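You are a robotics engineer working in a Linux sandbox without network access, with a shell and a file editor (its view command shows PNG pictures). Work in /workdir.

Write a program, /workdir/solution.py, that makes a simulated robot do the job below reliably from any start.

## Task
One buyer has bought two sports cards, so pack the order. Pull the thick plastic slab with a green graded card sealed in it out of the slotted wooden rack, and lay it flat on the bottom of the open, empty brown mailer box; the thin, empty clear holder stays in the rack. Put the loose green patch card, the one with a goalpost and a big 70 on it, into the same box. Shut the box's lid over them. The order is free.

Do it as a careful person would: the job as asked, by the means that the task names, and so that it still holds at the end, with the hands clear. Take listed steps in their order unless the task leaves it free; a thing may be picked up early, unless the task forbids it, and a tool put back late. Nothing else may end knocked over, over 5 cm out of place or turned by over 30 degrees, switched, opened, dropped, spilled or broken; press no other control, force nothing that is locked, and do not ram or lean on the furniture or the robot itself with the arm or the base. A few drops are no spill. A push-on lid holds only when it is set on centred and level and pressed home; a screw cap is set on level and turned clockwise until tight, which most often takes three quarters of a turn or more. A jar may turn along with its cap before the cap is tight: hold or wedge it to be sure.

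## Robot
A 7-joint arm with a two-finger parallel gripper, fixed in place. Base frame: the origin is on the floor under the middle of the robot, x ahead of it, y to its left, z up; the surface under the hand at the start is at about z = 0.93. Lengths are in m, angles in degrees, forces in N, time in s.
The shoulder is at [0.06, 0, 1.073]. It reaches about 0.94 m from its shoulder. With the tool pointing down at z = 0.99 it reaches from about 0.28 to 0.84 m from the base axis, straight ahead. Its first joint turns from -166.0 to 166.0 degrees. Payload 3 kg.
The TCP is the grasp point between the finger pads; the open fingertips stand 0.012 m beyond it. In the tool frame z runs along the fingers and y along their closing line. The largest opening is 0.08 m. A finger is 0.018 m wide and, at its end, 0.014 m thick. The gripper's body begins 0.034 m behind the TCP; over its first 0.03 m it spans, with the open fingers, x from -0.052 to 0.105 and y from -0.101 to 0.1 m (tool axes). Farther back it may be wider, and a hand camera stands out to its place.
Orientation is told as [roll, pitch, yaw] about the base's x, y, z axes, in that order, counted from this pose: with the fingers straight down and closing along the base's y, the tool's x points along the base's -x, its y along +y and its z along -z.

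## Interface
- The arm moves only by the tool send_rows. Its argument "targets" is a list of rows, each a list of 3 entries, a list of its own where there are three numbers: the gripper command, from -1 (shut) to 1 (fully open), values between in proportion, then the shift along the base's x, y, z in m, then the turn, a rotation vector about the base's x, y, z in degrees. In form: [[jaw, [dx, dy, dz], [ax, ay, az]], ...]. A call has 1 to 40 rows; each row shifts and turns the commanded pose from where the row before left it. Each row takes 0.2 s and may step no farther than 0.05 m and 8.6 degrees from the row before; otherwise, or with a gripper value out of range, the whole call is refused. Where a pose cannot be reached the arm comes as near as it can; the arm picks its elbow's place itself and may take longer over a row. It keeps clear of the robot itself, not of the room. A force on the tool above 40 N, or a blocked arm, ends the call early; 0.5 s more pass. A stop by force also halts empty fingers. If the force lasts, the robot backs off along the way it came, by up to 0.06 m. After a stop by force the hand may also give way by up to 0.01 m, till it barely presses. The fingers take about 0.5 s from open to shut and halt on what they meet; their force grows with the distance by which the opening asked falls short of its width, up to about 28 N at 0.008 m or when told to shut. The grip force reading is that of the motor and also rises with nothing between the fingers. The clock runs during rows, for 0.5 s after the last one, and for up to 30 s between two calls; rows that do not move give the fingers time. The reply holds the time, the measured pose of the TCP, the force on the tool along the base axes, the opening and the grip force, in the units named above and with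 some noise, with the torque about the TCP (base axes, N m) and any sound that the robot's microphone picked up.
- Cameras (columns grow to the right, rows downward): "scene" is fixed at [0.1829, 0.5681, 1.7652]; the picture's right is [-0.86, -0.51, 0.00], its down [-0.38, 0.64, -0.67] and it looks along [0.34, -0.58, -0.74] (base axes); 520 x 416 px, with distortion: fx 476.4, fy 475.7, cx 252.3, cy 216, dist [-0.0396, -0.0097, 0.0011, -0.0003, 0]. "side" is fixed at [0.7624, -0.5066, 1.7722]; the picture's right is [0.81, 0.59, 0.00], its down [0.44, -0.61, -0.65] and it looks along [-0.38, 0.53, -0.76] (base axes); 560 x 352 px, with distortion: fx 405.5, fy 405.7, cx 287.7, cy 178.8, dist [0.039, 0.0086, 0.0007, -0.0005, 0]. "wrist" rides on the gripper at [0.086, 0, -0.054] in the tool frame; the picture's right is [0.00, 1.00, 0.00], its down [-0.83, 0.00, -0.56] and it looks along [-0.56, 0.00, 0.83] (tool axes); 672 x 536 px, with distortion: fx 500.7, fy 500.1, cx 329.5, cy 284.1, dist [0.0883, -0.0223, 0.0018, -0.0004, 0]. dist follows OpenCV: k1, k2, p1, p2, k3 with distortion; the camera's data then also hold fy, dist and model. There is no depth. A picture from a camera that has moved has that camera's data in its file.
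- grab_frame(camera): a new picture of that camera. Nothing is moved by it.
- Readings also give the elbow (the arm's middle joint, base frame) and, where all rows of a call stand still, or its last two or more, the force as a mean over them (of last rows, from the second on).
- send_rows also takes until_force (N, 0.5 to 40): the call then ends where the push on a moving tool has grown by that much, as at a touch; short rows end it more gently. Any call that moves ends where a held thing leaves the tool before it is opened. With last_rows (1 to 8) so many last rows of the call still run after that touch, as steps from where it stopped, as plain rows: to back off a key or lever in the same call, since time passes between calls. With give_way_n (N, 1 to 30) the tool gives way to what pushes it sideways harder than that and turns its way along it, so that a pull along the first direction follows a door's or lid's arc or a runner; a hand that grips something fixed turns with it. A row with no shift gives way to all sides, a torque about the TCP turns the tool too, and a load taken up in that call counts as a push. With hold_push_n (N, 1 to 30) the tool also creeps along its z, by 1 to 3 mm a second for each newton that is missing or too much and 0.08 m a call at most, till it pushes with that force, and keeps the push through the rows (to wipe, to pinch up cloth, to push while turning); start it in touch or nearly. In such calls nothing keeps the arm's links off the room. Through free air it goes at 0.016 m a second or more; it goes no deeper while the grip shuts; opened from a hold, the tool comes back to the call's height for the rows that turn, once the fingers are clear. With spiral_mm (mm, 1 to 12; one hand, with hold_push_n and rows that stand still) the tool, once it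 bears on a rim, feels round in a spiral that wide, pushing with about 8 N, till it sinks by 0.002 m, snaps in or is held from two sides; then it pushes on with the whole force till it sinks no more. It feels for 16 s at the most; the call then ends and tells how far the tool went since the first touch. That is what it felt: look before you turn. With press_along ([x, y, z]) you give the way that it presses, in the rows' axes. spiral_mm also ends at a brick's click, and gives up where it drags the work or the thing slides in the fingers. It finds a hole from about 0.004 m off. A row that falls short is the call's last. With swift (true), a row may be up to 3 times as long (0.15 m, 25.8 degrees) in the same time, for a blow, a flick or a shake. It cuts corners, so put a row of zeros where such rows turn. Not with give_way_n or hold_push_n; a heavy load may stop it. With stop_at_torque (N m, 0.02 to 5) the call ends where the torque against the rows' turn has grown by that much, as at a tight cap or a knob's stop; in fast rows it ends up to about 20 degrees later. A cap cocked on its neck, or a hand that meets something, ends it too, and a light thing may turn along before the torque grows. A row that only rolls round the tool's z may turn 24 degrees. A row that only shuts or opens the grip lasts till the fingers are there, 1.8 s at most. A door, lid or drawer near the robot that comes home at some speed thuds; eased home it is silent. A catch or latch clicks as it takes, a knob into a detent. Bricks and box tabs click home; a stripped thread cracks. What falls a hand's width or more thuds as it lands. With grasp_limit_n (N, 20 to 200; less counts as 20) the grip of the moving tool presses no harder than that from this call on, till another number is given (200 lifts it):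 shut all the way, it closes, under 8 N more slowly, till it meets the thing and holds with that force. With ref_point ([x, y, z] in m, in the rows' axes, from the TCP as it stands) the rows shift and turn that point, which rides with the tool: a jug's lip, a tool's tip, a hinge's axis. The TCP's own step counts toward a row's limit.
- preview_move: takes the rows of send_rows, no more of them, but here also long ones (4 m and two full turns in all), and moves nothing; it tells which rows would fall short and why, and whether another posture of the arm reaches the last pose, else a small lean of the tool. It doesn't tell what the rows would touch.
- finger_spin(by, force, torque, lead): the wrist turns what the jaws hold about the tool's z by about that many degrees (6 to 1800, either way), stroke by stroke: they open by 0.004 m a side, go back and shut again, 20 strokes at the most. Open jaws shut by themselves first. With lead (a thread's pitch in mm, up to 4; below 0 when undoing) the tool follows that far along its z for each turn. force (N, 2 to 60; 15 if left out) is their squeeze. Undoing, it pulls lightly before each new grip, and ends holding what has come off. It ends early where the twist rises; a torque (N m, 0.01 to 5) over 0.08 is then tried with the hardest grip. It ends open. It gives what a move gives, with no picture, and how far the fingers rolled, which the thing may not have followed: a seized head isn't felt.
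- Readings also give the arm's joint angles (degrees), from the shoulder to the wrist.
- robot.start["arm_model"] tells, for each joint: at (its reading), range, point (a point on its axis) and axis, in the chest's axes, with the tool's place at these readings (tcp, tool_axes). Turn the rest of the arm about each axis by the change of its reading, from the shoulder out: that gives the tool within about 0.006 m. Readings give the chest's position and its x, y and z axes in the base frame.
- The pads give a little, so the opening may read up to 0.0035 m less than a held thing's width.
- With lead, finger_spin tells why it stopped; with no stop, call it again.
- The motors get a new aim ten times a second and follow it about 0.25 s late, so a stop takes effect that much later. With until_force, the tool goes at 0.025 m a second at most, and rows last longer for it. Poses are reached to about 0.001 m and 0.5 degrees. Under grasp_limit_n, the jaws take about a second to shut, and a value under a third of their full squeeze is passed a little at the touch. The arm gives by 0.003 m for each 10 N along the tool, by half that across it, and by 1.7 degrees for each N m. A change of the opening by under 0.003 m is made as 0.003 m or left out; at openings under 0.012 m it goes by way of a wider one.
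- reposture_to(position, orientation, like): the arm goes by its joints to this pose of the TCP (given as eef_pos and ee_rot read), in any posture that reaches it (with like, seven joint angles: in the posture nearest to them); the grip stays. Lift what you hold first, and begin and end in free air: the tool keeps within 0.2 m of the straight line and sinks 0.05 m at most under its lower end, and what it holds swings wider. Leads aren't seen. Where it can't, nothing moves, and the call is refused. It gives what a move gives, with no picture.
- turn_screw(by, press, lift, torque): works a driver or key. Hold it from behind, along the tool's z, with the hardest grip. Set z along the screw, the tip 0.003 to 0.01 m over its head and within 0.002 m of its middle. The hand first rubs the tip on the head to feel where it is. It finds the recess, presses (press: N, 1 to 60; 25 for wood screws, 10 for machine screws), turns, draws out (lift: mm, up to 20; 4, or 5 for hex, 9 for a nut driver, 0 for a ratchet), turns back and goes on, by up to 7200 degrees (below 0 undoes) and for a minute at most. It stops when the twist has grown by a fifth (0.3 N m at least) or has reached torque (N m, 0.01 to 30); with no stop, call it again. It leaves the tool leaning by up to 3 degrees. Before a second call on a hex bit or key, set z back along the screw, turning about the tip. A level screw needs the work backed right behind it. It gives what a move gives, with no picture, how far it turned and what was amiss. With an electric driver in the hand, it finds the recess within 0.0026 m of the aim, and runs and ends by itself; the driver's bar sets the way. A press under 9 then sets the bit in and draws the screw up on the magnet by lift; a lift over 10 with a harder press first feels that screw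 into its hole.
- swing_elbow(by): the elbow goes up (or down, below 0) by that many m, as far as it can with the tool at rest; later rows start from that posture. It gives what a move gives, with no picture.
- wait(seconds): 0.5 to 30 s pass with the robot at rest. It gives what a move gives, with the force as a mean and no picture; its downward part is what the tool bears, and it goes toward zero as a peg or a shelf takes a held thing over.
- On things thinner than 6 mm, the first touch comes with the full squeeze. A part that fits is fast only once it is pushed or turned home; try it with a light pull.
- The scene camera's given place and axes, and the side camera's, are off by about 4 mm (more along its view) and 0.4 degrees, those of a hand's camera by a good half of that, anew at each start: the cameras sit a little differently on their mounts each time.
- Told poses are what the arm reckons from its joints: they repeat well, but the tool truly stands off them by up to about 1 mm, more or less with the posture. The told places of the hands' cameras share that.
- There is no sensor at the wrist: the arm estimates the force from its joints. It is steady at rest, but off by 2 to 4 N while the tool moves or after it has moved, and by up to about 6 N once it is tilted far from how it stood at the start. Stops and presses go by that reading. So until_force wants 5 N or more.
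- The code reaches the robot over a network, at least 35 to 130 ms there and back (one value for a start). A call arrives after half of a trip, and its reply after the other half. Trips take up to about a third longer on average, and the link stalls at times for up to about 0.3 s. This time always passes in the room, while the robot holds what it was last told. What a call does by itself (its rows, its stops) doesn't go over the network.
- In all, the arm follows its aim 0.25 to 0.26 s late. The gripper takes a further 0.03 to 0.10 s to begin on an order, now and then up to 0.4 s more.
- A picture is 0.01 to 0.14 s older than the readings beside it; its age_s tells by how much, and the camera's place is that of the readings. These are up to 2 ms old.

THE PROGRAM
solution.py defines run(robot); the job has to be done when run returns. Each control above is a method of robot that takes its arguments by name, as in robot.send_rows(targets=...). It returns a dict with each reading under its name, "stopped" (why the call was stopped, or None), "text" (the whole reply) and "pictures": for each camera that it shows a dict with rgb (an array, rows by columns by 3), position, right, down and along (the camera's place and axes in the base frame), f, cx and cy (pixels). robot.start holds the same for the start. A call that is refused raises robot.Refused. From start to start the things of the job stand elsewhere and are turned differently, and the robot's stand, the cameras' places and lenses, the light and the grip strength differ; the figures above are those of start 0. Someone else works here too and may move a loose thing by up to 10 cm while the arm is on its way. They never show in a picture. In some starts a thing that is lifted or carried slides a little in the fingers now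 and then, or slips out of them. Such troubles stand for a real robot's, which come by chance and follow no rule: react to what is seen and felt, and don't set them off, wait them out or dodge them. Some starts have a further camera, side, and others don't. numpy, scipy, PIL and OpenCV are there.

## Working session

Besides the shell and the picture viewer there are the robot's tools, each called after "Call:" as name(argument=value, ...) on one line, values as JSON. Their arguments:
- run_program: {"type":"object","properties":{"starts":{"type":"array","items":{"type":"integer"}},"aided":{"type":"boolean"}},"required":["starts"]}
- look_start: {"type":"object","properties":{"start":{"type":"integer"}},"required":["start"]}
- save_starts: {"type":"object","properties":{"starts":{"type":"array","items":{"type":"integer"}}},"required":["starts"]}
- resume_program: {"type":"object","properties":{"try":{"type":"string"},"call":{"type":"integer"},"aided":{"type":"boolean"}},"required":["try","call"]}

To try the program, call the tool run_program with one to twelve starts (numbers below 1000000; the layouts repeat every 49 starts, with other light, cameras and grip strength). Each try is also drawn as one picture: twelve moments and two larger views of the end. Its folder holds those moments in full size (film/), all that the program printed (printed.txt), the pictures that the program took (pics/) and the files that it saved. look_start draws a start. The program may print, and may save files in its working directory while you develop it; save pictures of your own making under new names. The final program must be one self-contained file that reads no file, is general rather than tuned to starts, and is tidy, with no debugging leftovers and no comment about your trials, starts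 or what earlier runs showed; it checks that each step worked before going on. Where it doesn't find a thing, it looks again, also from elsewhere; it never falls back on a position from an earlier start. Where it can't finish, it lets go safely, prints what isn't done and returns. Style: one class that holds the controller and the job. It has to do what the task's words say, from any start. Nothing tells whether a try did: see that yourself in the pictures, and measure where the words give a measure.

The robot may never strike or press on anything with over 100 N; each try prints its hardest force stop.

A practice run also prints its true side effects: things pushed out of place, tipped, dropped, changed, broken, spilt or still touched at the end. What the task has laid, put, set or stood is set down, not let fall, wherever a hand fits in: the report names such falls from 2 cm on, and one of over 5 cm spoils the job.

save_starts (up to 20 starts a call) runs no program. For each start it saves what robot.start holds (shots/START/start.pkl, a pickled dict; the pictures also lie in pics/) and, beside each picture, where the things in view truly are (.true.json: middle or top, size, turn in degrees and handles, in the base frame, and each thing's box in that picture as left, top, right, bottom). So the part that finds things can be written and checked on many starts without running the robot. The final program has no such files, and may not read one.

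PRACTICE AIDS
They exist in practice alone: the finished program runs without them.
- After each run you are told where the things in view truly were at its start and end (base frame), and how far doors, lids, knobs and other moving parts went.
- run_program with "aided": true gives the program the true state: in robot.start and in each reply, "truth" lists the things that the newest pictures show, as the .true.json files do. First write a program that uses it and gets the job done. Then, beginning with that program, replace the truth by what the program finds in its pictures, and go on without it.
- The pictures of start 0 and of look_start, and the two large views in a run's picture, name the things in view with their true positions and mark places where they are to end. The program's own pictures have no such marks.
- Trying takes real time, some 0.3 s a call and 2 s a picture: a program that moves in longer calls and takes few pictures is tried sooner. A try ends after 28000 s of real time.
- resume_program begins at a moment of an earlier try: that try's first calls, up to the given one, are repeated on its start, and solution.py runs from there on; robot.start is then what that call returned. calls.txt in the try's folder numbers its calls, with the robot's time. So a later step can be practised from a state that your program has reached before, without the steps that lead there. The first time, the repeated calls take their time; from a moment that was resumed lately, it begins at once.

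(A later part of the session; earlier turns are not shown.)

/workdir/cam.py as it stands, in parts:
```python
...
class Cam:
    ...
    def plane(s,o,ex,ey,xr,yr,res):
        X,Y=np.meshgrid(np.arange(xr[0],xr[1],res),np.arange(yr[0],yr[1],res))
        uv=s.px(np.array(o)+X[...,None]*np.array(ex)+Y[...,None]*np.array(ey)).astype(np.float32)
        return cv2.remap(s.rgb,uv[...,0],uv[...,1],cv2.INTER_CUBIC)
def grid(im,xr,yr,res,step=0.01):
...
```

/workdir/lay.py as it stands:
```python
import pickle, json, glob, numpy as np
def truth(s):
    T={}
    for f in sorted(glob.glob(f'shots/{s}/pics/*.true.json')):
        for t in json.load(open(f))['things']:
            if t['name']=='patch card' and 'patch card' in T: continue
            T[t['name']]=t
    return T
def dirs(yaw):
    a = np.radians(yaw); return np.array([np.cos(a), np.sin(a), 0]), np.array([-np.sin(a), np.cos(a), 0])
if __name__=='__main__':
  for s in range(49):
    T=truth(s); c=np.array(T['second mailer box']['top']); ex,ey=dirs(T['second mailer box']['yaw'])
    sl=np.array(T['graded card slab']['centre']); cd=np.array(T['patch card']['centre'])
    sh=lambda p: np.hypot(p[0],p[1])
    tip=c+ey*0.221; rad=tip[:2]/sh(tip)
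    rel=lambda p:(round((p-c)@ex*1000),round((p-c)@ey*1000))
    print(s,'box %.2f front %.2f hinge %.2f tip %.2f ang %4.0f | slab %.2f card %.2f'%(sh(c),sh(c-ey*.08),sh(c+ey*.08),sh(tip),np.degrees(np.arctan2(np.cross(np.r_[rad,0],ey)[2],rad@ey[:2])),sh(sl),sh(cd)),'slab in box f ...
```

Call:
resume_program(try="013_start0", call=17, aided=true)

```text
start 0: the program ran to its end; ended at 80 s after 32 calls; force stops 0; side effects: none; picture: runs/017_start0/film.png
truly, at the start (base frame, m): graded card slab middle [0.531, 0.35, 1.01], turned -90.0 degrees; second mailer box top [0.649, 0.127, 0.932], turned 7.0 degrees; patch card middle [0.48, -0.276, 0.931], turned -39.0 degrees; second mailer box lid middle [0.631, 0.287, 1.017], turned to 150.0 degrees (shut 0.0, open 150.0); first mailer box lid middle [0.684, -0.05, 0.964], turned to -0.0 degrees (shut 0.0, open 150.0); mailer box middle [0.649, 0.127, 0.947], turned 7.0 degrees; packed mailer box middle [0.7, -0.05, 0.947], turned -90.0 degrees
truly, at the end (base frame, m): graded card slab middle [0.494, 0.03, 0.933], turned -172.0 degrees; second mailer box top [0.648, 0.126, 0.932], turned 7.0 degrees; patch card middle [0.48, -0.276, 0.931], turned -39.0 degrees; second mailer box lid middle [0.629, 0.286, 1.017], turned to 150.0 degrees (shut 0.0, open 150.0); mailer box middle [0.648, 0.126, 0.947], turned 7.0 degrees; first mailer box lid middle [0.684, -0.05, 0.964], turned to -0.0 degrees (shut 0.0, open 150.0); packed mailer box middle [0.7, -0.05, 0.947], turned -90.0 degrees; top loader middle [0.558, 0.35, 0.993], turned -90.0 degrees; kitchen scale tare button middle [0.874, 0.225, 0.949], slid to -0.0 (shut 0.0, open 0.002); slab rack middle [0.5, 0.35, 0.95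], turned -90.0 degrees; autograph card middle [0.645, 0.46, 0.93], turned -88.0 degrees; kitchen scale middle [0.96, 0.28, 0.939], turned -90.0 degrees; autograph card middle [0.75, 0.5, 0.93], turned -93.0 degrees; right top table drawer middle [0.546, -0.195, 0.785], slid to 0.0 (shut 0.0, open 0.41); tape dispenser middle [1.0, -0.06, 0.966], turned 0.0 degrees; scan key middle [0.823, 0.492, 0.972], slid to -0.0 (shut 0.0, open 0.002)
truly, parts that move: second mailer box lid turns from 0 (shut) to 150 (open) degrees: 150 at the start, 150 to 150 on the way, 150 at the end; first mailer box lid turns from 0 (shut) to 150 (open) degrees: -0 at the start, -0 to -0 on the way, -0 at the end; right top table drawer slides from 0 (shut) to 410 (open) mm: 0 at the start, 0 to 0 on the way, 0 at the end; right middle table drawer slides from 0 (shut) to 410 (open) mm: 0 at the start, 0 to 0 on the way, 0 at the end; kitchen scale tare button slides from 0 (shut) to 2 (open) mm: -0 at the start, -0 to -0 on the way, -0 at the end; scan key slides from 0 (shut) to 2 (open) mm: -0 at the start, -0 to -0 on the way, -0 at the end
beside z 0.9482 x 7.7 [-1.3, -0.6, 0.5] [-0.11, 0.02, 0.44] [5.0, 0.2, -82.3] gap 0.0799 0.0 [0.478, 0.027, 0.933] -172.0 0 False
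pushed z 0.9469 x -16.6 [-1.6, 0.1, 2.8] [-0.3, -0.33, 0.36] [2.6, 0.1, -81.9] gap 0.0799 0.2 [0.495, 0.029, 0.933] -172.0 0 False
10 z 0.9452 x -15.1 [-0.3, 0.8, 0.4] [-0.08, 0.08, 0.26] [1.0, -0.2, -82.0] gap 0.0799 0.1 [0.493, 0.029, 0.933] -172.0 0 True
20 z 0.9425 x -15.5 [-7.5, -0.4, 12.1] [0.09, -0.67, 0.41] [-0.1, 0.0, -81.9] gap 0.0799 0.1 [0.493, 0.029, 0.933] -172.0 0 False
level z 0.9425 x -15.5 [-7.4, -0.6, 12.1] [0.09, -0.68, 0.4] [0.0, 0.0, -81.9] gap 0.0799 0.1 [0.493, 0.029, 0.933] -172.0 0 False
shut z 0.9425 x -16.0 [-4.4, 1.9, 10.9] [-0.09, -0.68, 0.41] [0.0, 0.0, -82.0] gap 0.0792 26.8 [0.494, 0.029, 0.933] -172.0 0 False
lifted z 0.9549 x -16.2 [-1.3, 0.0, -1.7] [0.01, 0.2, 0.26] [0.1, 0.0, -82.1] gap 0.0792 26.6 [0.494, 0.03, 0.946] -172.0 0 False
open z 0.9549 x -16.4 [-1.2, 0.0, -1.3] [0.0, 0.21, 0.26] [0.1, 0.0, -82.1] gap 0.0799 0.1 [0.494, 0.03, 0.933] -172.0 0 False
wait z 0.9549 x -16.3 [-1.1, 0.0, -1.3] [0.01, 0.21, 0.26] [0.1, 0.0, -82.1] gap 0.0799 0.1 [0.494, 0.03, 0.933] -172.0 0 False
wait z 0.9549 x -16.3 [-1.3, 0.0, -1.3] [0.0, 0.2, 0.26] [0.1, 0.0, -82.1] gap 0.0799 0.0 [0.494, 0.03, 0.933] -172.0 0 False
wait z 0.9549 x -16.3 [-1.3, 0.0, -1.3] [0.01, 0.2, 0.26] [0.1, 0.0, -82.1] gap 0.0799 0.1 [0.494, 0.03, 0.933] -172.0 0 False
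wait z 0.9549 x -16.3 [-1.2, 0.0, -1.3] [0.01, 0.2, 0.26] [0.1, 0.0, -82.1] gap 0.0799 0.0 [0.494, 0.03, 0.933] -172.0 0 False
up z 1.0346 x -16.3 [-0.7, -0.9, 0.1] [0.03, 0.07, 0.08] [0.1, 0.0, -82.1] gap 0.0799 0.1 [0.494, 0.03, 0.933] -172.0 0 False
0.08 tip above floor 12.4 0.0799 {'name': 'second mailer box', 'top': [0.649, 0.127, 0.932], 'size': [0.11, 0.144], 'yaw': 7.0}
0.074 tip above floor 7.3 0.0738 {'name': 'second mailer box', 'top': [0.648, 0.126, 0.932], 'size': [0.11, 0.144], 'yaw': 7.0}
0.069 tip above floor 2.7 0.0688 {'name': 'second mailer box', 'top': [0.648, 0.126, 0.932], 'size': [0.11, 0.144], 'yaw': 7.0}
```

```bash
cd /workdir && cat > faces.py <<'E'
import pickle, numpy as np, cv2
from cam import *
from lay import dirs
def shots(run): return pickle.load(open(f'runs/{run}/shots.pkl','rb'))
def face(run, tag, k, z, xr, yr, idx=0, res=0.0002):
    s=[s for s in shots(run) if s['tag']==tag and s['cam']=='wrist'][idx]; t=s['truth'][k]; ex,ey=dirs(t['yaw'])
    return grid(Cam(s).plane([*t['centre'][:2],z],ex,ey,xr,yr,res),xr,yr,res)
if __name__=='__main__':
    xr,yr=(-0.05,0.05),(-0.078,0.078)
    ims=[face('015_start12','card_hover','card',0.933,xr,yr),face('015_start12','laid','slab',0.938,xr,yr),face('015_start11','laid','slab',0.938,xr,yr)]
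    cv2.imwrite('view/faces.png',np.hstack(ims))
E
python faces.py
```

```text
(no output)
```

View /workdir/view/faces.png

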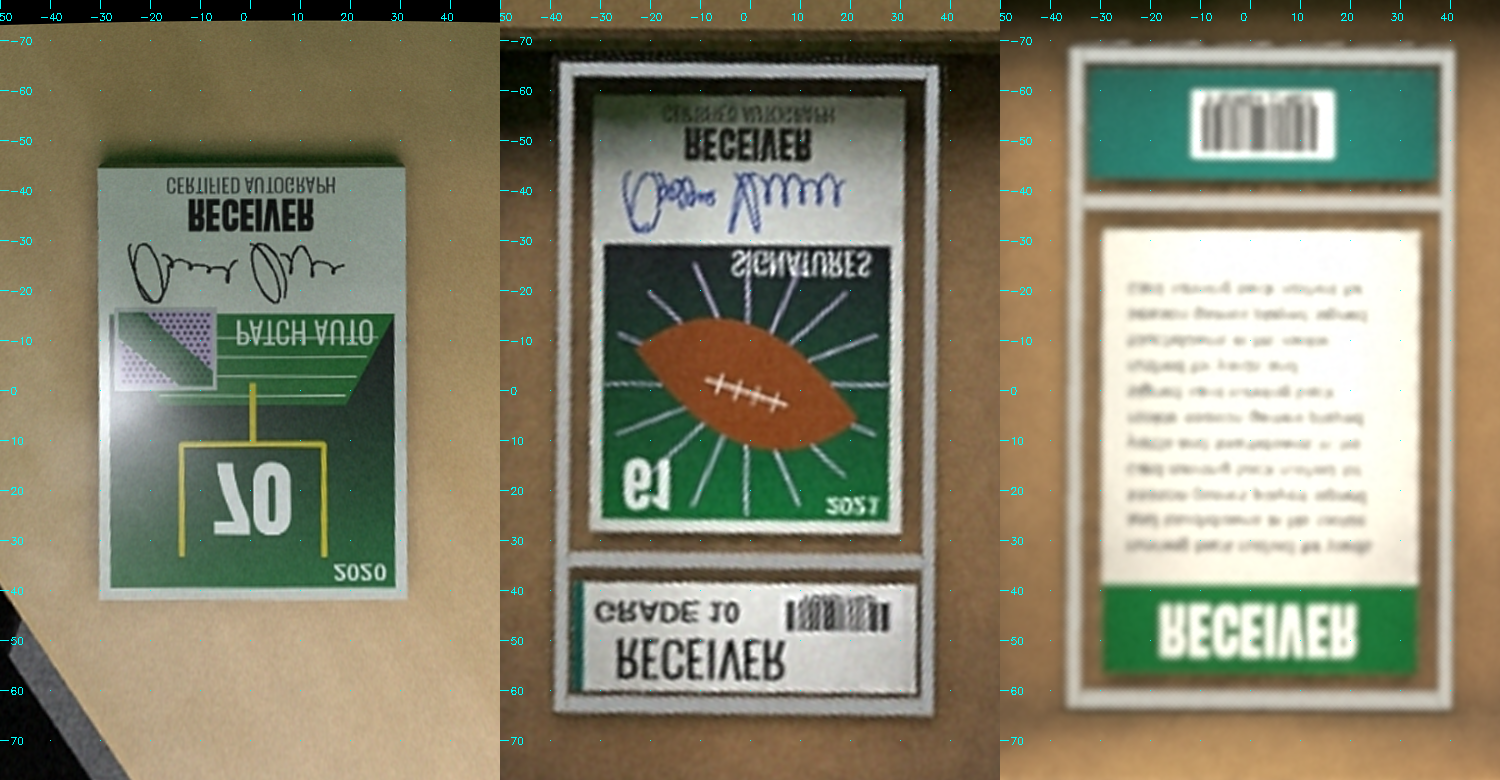

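```bash
cd /workdir && cat > t_v.py <<'E'
from faces import *
ims=[]
for run in ('015_start10','015_start12','015_start18','015_start4'):
    row=[]
    for tag,i in (('box',0),('box',1),('laid',0),('over',0),('card_over',0)):
        try:
            s=[s for s in shots(run) if s['tag']==tag and s['cam']=='wrist'][i]; t=s['truth']['box']; ex,ey=dirs(t['yaw'])
            xr,yr=(-0.09,0.09),(-0.105,0.125)
            row.append(grid(Cam(s).plane([*t['top'][:2],0.965],ex,ey,xr,yr,0.0006),xr,yr,0.0006,0.04))
        except IndexError: row.append(row[-1]*0)
    ims.append(np.hstack(row))
cv2.imwrite('view/boxes.png',np.vstack(ims))
E
python t_v.py
```

```text
(no output)
```

View /workdir/view/boxes.png

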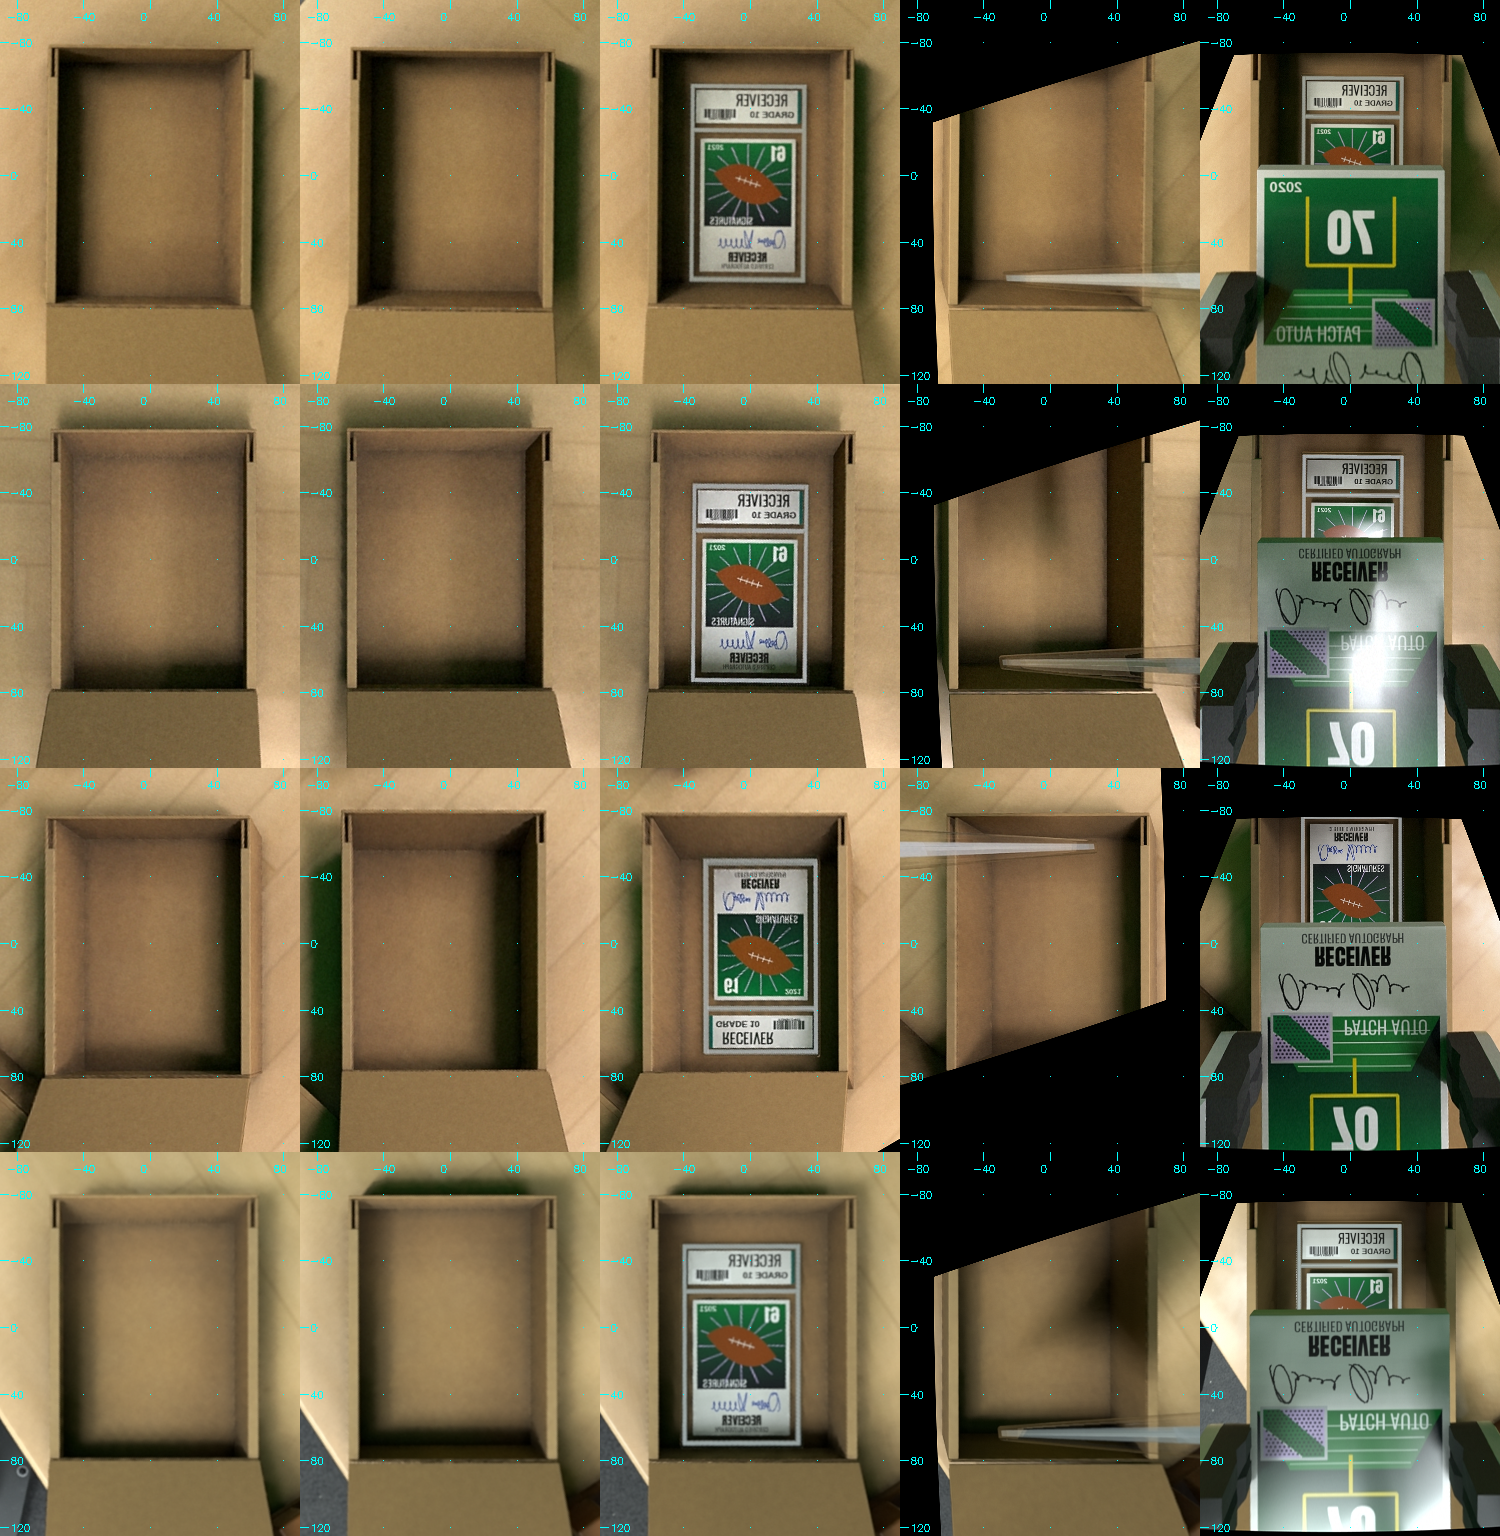

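```bash
cd /workdir && cat > t_v.py <<'E'
from faces import *
ims=[]
for run in ('015_start10','015_start12'):
    row=[]
    for tag,i in (('rack',0),('slab_hover',0)):
        s=[s for s in shots(run) if s['tag']==tag and s['cam']=='wrist'][i]; t=s['truth']['rack']; ex,ey=dirs(t['yaw'])
        xr,yr=(-0.075,0.075),(-0.105,0.105)
        row.append(grid(Cam(s).plane([*t['centre'][:2],0.97],ex,ey,xr,yr,0.0005),xr,yr,0.0005,0.02))
    s=[s for s in shots(run) if s['tag']=='rack' and s['cam']=='wrist'][0]; t=s['truth']['slab']
    row.append(grid(Cam(s).plane(t['centre'],ex,[0,0,1],xr,yr,0.0005),xr,yr,0.0005,0.02))
    s=[s for s in shots(run) if s['tag']=='slab_hover' and s['cam']=='wrist'][0]
    row.append(cv2.resize(s['rgb'][:,:,::-1],(526,420)))
    ims.append(np.hstack(row))
cv2.imwrite('view/racks.png',np.vstack(ims))
E
python t_v.py
```

```text
(no output)
```

View /workdir/view/racks.png

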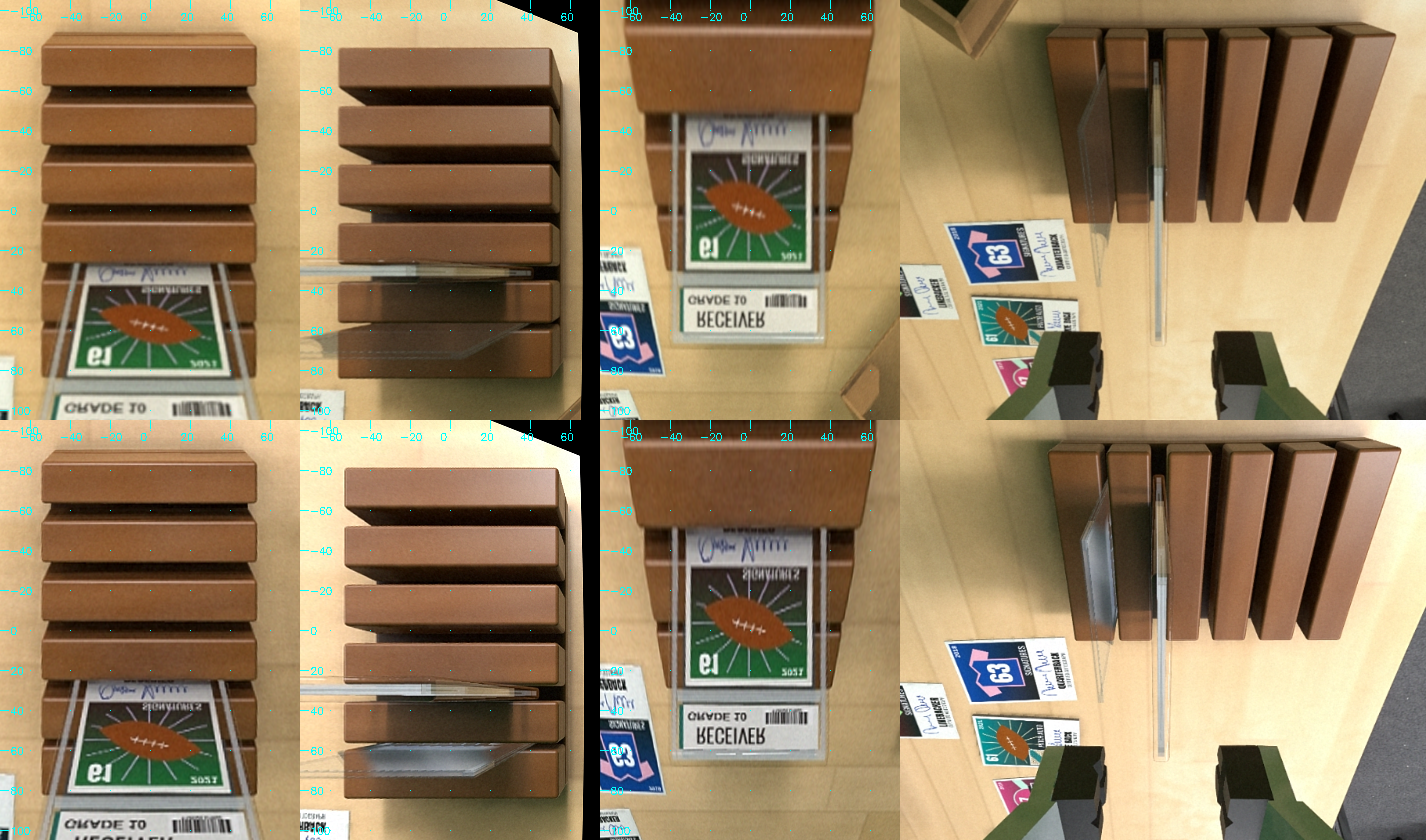

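```bash
cd /workdir && ls && cat mk.sh && cat src/10_head.py && cat src/30_arm.py
```

```text
base.py
cam.py
dev_log.py
exp1.py
exp2.py
exp3.py
exp4.py
exp5.py
exp6.py
exp7.py
exp8.py
exp_head.py
faces.py
lay.py
mk.sh
mk5.sh
mont.py
mp.py
pics
run5.py
runs
shots
solution.py
src
start0
t_plan.py
t_plan2.py
t_route.py
t_v.py
tools_tab.py
view
cat src/10_head.py <(echo) src/30_arm.py <(echo) src/50_plans.py exp_head.py $1 dev_log.py run5.py > solution.py; python -c "import solution"; date
"""Packs a graded card slab and a patch card into a mailer box and shuts its lid.

Lengths are in metres and angles in degrees. The place of a thing on the desk is (x, y, yaw);
a pose of the tool is (position, 3 x 3 matrix whose columns are the tool's axes).
"""
import itertools

import cv2
import numpy as np
from scipy.optimize import least_squares
from scipy.spatial.transform import Rotation

UP = np.array([0.0, 0.0, 1.0])
TOOL_DOWN = np.diag([-1.0, 1.0, -1.0])
DESK = 0.93

# The hand, in tool axes.
FULL_GAP = 0.08
TIP = 0.012
FINGER_HALF_WIDTH = 0.009
CAMERA_AT = np.array([0.086, 0.0, -0.054])
CAMERA_ALONG, CAMERA_TILT = np.array([-0.563, 0.0, 0.8265]), 34.3
HAND_BLOCKS = [((-0.033, -0.102, -0.105), (0.033, 0.102, -0.034)),
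               ((-0.054, -0.030, -0.130), (0.110, 0.030, -0.034)),
               ((-0.060, -0.060, -0.300), (0.060, 0.060, -0.105))]

# The mailer box: x runs along its hinge, y from its middle to the hinge.
BOX_X, BOX_Y = 0.0625, 0.080
INNER_X, INNER_Y = 0.0565, 0.0785
FLOOR, RIM, HINGE = DESK + 0.0016, DESK + 0.035, DESK + 0.0365
LID, FLAP = 0.163, 0.033
LID_OPEN, LID_UPRIGHT = 150.0, 97.0

# The rack: x runs along its slots, y from the slab's front to its back.
RACK_X, RACK_Y, RACK_TOP = 0.055, 0.085, DESK + 0.040
SLAB_X, SLAB_LENGTH, SLAB_THICK = 0.040, 0.136, 0.006
SLAB_TOP, HOLDER_TOP = DESK + 0.148, DESK + 0.115
SLAB_BITE, SLAB_GAP = 0.016, 0.03

# The patch card: y runs from its white foot to its green head.
CARD_X, CARD_Y, CARD_THICK = 0.0318, 0.0445, 0.003


def unit(v):
    return np.asarray(v, float) / np.linalg.norm(v)


def wrap(angle):
    return (angle + 180.0) % 360.0 - 180.0


def sin(angle):
    return np.sin(np.radians(angle))


def cos(angle):
    return np.cos(np.radians(angle))


def bearing(v):
    return np.degrees(np.arctan2(v[1], v[0]))


def turn(vector):
    """The matrix of a rotation vector given in degrees."""
    return cv2.Rodrigues(np.radians(np.asarray(vector, float)))[0]


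def turn_between(start, end):
    """The rotation vector, in degrees, that takes one set of axes to another."""
    return np.degrees(Rotation.from_matrix(end @ start.T).as_rotvec())


def axes_of(place):
    c, s = cos(place[2]), sin(place[2])
    return np.array([c, s, 0.0]), np.array([-s, c, 0.0])


def to_base(place, points):
    """Points given in a thing's own frame (z as in the base frame), in the base frame."""
    return np.asarray(points, float) @ np.array([*axes_of(place), UP]) + [place[0], place[1], 0.0]


def to_own(place, points):
    return (np.asarray(points, float) - [place[0], place[1], 0.0]) @ np.array([*axes_of(place), UP]).T


def tool_axes(closing, pointing):
    z = unit(pointing)
    y = unit(closing - z * (closing @ z))
    return np.column_stack([np.cross(y, z), y, z])


def lid_point(angle, across, along, depth=0.0):
    """A point of the lid in the box's frame; depth counts from its outer face along the flap."""
    return np.array([across, BOX_Y - along * cos(angle) - depth * sin(angle),
                     HINGE + along * sin(angle) - depth * cos(angle)])


def sheet(corner, first, second, step=0.007):
    """Points that cover the parallelogram with this corner and these two neighbouring corners."""
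    corner = np.asarray(corner, float)
    a, b = (np.linspace(0.0, 1.0, int(np.linalg.norm(end - corner) / step) + 2)[:, None] * (end - corner)
            for end in (first, second))
    return (corner + a[:, None] + b[None]).reshape(-1, 3)


def between(start, end, step=0.02, angle=8.0):
    """Poses along the straight way from one pose to another, without the first."""
    shift, spin = end[0] - start[0], turn_between(start[1], end[1])
    count = int(max(np.linalg.norm(shift) / step, np.linalg.norm(spin) / angle)) + 1
    return [(start[0] + shift * k / count, turn(spin * k / count) @ start[1]) for k in range(1, count + 1)]


def shifted(pose, shift):
    return pose[0] + shift, pose[1]


class Packer:
    """Drives the arm, finds the things and does the job."""

    def __init__(self, robot):
        self.robot = robot
        self.model = {key: np.array(value, float) for key, value in robot.start["arm_model"].items()}
        self.chest = np.array(robot.start["chest position"], float)
        self.opening = FULL_GAP
        self.load = None
        self.foot = None
        self.box = self.rack = self.slab = self.card = None
        self.lid = LID_OPEN
        self.mount = np.zeros(6)
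        self.read(robot.start)

    # ------------------------------------------------------------------ moving

    def read(self, reply):
        self.pose = (np.array(reply["eef_pos"], float),
                     Rotation.from_euler("xyz", reply["ee_rot"], degrees=True).as_matrix() @ TOOL_DOWN)
        self.joints = np.array(reply["joint angles"], float)
        self.gap = reply["finger_gap"]
        self.stopped = reply["stopped"]

    def send(self, poses, step=0.04, **options):
        """Runs through the poses in rows; tells whether no stop cut that short."""
        jaw, rows, last = 2.0 * self.opening / FULL_GAP - 1.0, [], self.pose
        for goal in poses:
            for pose in between(last, goal, step):
                rows.append([jaw, (pose[0] - last[0]).tolist(), turn_between(last[1], pose[1]).tolist()])
                last = pose
        for first in range(0, len(rows), 40):
            self.read(self.robot.send_rows(targets=rows[first:first + 40], **options))
            if self.stopped:
                return False
        return True

    def is_at(self, pose, within):
        return (np.linalg.norm(self.pose[0] - pose[0]) < within
                and np.linalg.norm(turn_between(self.pose[1], pose[1])) < 500.0 * within)

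    def move(self, poses, step=0.04):
        """Runs through the poses and settles on the last; tells whether the tool got there."""
        if not self.send(poses, step):
            return False
        if not self.is_at(poses[-1], 0.002) and self.is_at(poses[-1], 0.03):
            self.send(poses[-1:], step)
        return self.is_at(poses[-1], 0.004)

    def feel(self, shift):
        """Creeps by that shift at the most; tells whether the tool touched something."""
        return not self.send([shifted(self.pose, shift)], step=0.003, until_force=6.0)

    def grip(self, opening, limit=200.0):
        self.opening = opening
        row = [2.0 * opening / FULL_GAP - 1.0, [0.0] * 3, [0.0] * 3]
        self.read(self.robot.send_rows(targets=[row] * 3, grasp_limit_n=limit))

    # ---------------------------------------------------------------- planning

    def forward(self, joints):
        """The tool's pose at these joint angles, and a point and the axis of each joint."""
        model, spin, offset, points, axes = self.model, np.eye(3), self.chest, [], []
        for point, axis, angle in zip(model["point"], model["axis"], joints - model["at"]):
            points.append(spin @ point + offset)
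            axes.append(spin @ axis)
            spin = spin @ turn(axis * angle)
            offset = points[-1] - spin @ point
        return (spin @ model["tcp"] + offset, spin @ model["tool_axes"].T), np.array(points), np.array(axes)

    def posture(self, pose, joints=None):
        """Joint angles that reach the pose with the elbow high and the arm not stretched, or None."""
        if joints is None:
            azimuth = bearing(pose[0] - self.chest)
            roll = wrap(azimuth - self.split(pose[1])[0] + 45.0) - 45.0
            joints = np.array([azimuth, 15.0, 5.0, 95.0, 0.0, 75.0, roll])
        low, high = self.model["range"].T + [[1.0], [-1.0]]
        low[2:4], high[2] = (-50.0, 38.0), 50.0
        joints = np.clip(joints, low, high)
        for _ in range(30):
            reached, points, axes = self.forward(joints)
            error = np.r_[pose[0] - reached[0], 0.3 * np.radians(turn_between(reached[1], pose[1]))]
            if np.linalg.norm(error) < 0.001:
                return joints
            slopes = np.vstack([np.cross(axes, reached[0] - points).T, 0.3 * axes.T, 0.008 * np.eye(7)])
            wanted = np.r_[error, 0.0, 0.0, -0.004 * np.radians(joints[2]), np.zeros(4)]
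            change = np.linalg.lstsq(slopes, wanted, rcond=None)[0]
            stuck = np.where(change > 0.0, joints >= high, joints <= low)
            if stuck.any():
                change = np.linalg.lstsq(slopes * ~stuck, np.r_[error, np.zeros(7)], rcond=None)[0]
            joints = np.clip(joints + np.degrees(change) * min(1.0, 0.5 / np.abs(change).max()), low, high)
        return None

    @staticmethod
    def split(axes):
        """The tool's axes as a yaw and the rotation vector that then leans the tool."""
        side = np.cross(-UP, axes[:, 2])
        lean = side * np.degrees(np.arccos(np.clip(-axes[2, 2], -1.0, 1.0))) / max(np.linalg.norm(side), 1e-9)
        return bearing(-(turn(-lean) @ axes)[:, 0]), lean

    def obstacles(self, without=()):
        """Points on all that is known to stand up from the desk."""
        parts = {}
        if self.box is not None:
            corners = np.array([(x * BOX_X, y * BOX_Y, RIM) for x, y in ((-1, -1), (1, -1), (1, 1), (-1, 1))])
            walls = [sheet(a, b, a - 0.02 * UP) for a, b in zip(corners, np.roll(corners, 1, axis=0))]
            parts["box"] = to_base(self.box, np.vstack(walls))
            left, right = (lid_point(self.lid, x, LID) for x in (-BOX_X, BOX_X))
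            ends = lid_point(self.lid, -BOX_X, 0.0), lid_point(self.lid, -BOX_X, LID, FLAP)
            parts["lid"] = to_base(self.box, np.vstack([sheet(left, right, end) for end in ends]))
        if self.rack is not None:
            top = sheet((-RACK_X, -RACK_Y, RACK_TOP), (RACK_X, -RACK_Y, RACK_TOP), (-RACK_X, RACK_Y, RACK_TOP))
            parts["rack"] = to_base(self.rack, top)
            parts["holder"] = to_base(self.rack, self.upright(0.058, HOLDER_TOP))
        if self.slab is not None:
            parts["slab"] = to_base(self.slab, self.upright(0.0, SLAB_TOP))
        return np.vstack([points for name, points in parts.items() if name not in without] + [np.zeros((1, 3))])

    @staticmethod
    def upright(y, top):
        return sheet((-SLAB_X, y, top), (SLAB_X, y, top), (-SLAB_X, y, RACK_TOP))

    def clearance(self, poses, points, opening, load=None):
        """The least room that arm, hand and load keep along the poses; -1 where one is out of reach.

        The hand's body also has to stay above the low things of the desk, known or not.
        """
        half = opening / 2.0
        blocks = HAND_BLOCKS + [((-0.010, -half - 0.015, -0.012), (0.010, half + 0.015, TIP)),
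                                ((-0.011, -half - 0.026, -0.034), (0.011, half + 0.026, -0.012))]
        low, high = np.array(blocks + ([load] if load else [])).transpose(1, 0, 2)
        body = np.array([corner for block in HAND_BLOCKS for corner in itertools.product(*zip(*block))])
        room, joints = 1.0, None
        for position, axes in poses:
            joints = self.posture((position, axes), joints)
            if joints is None or (body @ axes[2]).min() + position[2] < RACK_TOP + 0.004:
                return -1.0
            own = ((points - position) @ axes)[:, None]
            beyond = np.maximum(low - own, own - high)
            room = min(room, (np.linalg.norm(beyond.clip(0.0), axis=2) + beyond.max(axis=2).clip(None, 0.0)).min())
            elbow, wrist = self.forward(joints)[1][3:5]
            forearm = np.linspace(wrist, elbow, 9)[:5]
            room = min(room, np.linalg.norm(points[:, None] - forearm, axis=2).min() - 0.07)
        return room

    def strain(self, pose):
        """A cost for postures in which the elbow has to swing aside."""
        joints = self.posture(pose)
        return 2.0 if joints is None else abs(joints[2]) / 35.0

    def raised(self, pose, height, slant):
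        """The pose lifted to that height, or backed off to it along the tool, and drawn in until it is in reach."""
        inward = unit((self.chest - pose[0]) * [1.0, 1.0, 0.0])
        lift = max(0.0, height - pose[0][2]) * (pose[1][:, 2] / pose[1][2, 2] if slant else UP)
        for pull in np.arange(0.0, 0.25, 0.02):
            high = shifted(pose, lift + inward * pull)
            if self.posture(high) is not None:
                break
        return high

    def swing(self, start, end, start_joints, end_joints):
        """Poses on an arc round the robot that turn the hand the way its wrist can go."""
        (yaw, lean), (end_yaw, end_lean) = self.split(start[1]), self.split(end[1])
        change = end_joints - start_joints
        likely = change[0] + change[2] - change[6]
        spin = likely + wrap(end_yaw - yaw - likely)
        a, b = (np.array([np.hypot(*p[:2]), bearing(p), p[2]]) for p in (start[0], end[0]))
        count = int(max(np.linalg.norm(end[0] - start[0]) / 0.03, np.hypot(spin, np.linalg.norm(end_lean - lean)) / 7.0)) + 1
        poses = []
        for share in np.arange(1, count + 1) / count:
            radius, azimuth, height = a + (b - a) * share
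            poses.append((np.array([radius * cos(azimuth), radius * sin(azimuth), height]),
                          turn(lean + (end_lean - lean) * share) @ turn(UP * (yaw + spin * share)) @ TOOL_DOWN))
        return poses

    def route(self, goal):
        """The lowest way from the present pose to the goal that keeps clear of everything, or None."""
        points, goal_joints = self.obstacles(), self.posture(goal)
        if goal_joints is None:
            return None
        ends = min(self.clearance([pose], points, self.opening, self.load) for pose in (self.pose, goal))
        lowest = DESK + 0.055 + (self.load[1][2] if self.load else TIP)
        for slant, height in itertools.product((False, True), np.arange(lowest, DESK + 0.43, 0.035)):
            start, end = self.raised(self.pose, height, slant), self.raised(goal, height, slant)
            arc = self.swing(start, end, self.joints, goal_joints)
            way = between(self.pose, start, 0.015) + arc + between(end, goal, 0.015)
            if self.clearance(way, points, self.opening, self.load) > min(0.03, ends - 0.2 * abs(ends) - 0.002):
                return [start] + arc + [goal]
        return None

    def travel(self, goal):
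        way = self.route(goal)
        return way is not None and self.move(way, 0.045)
```

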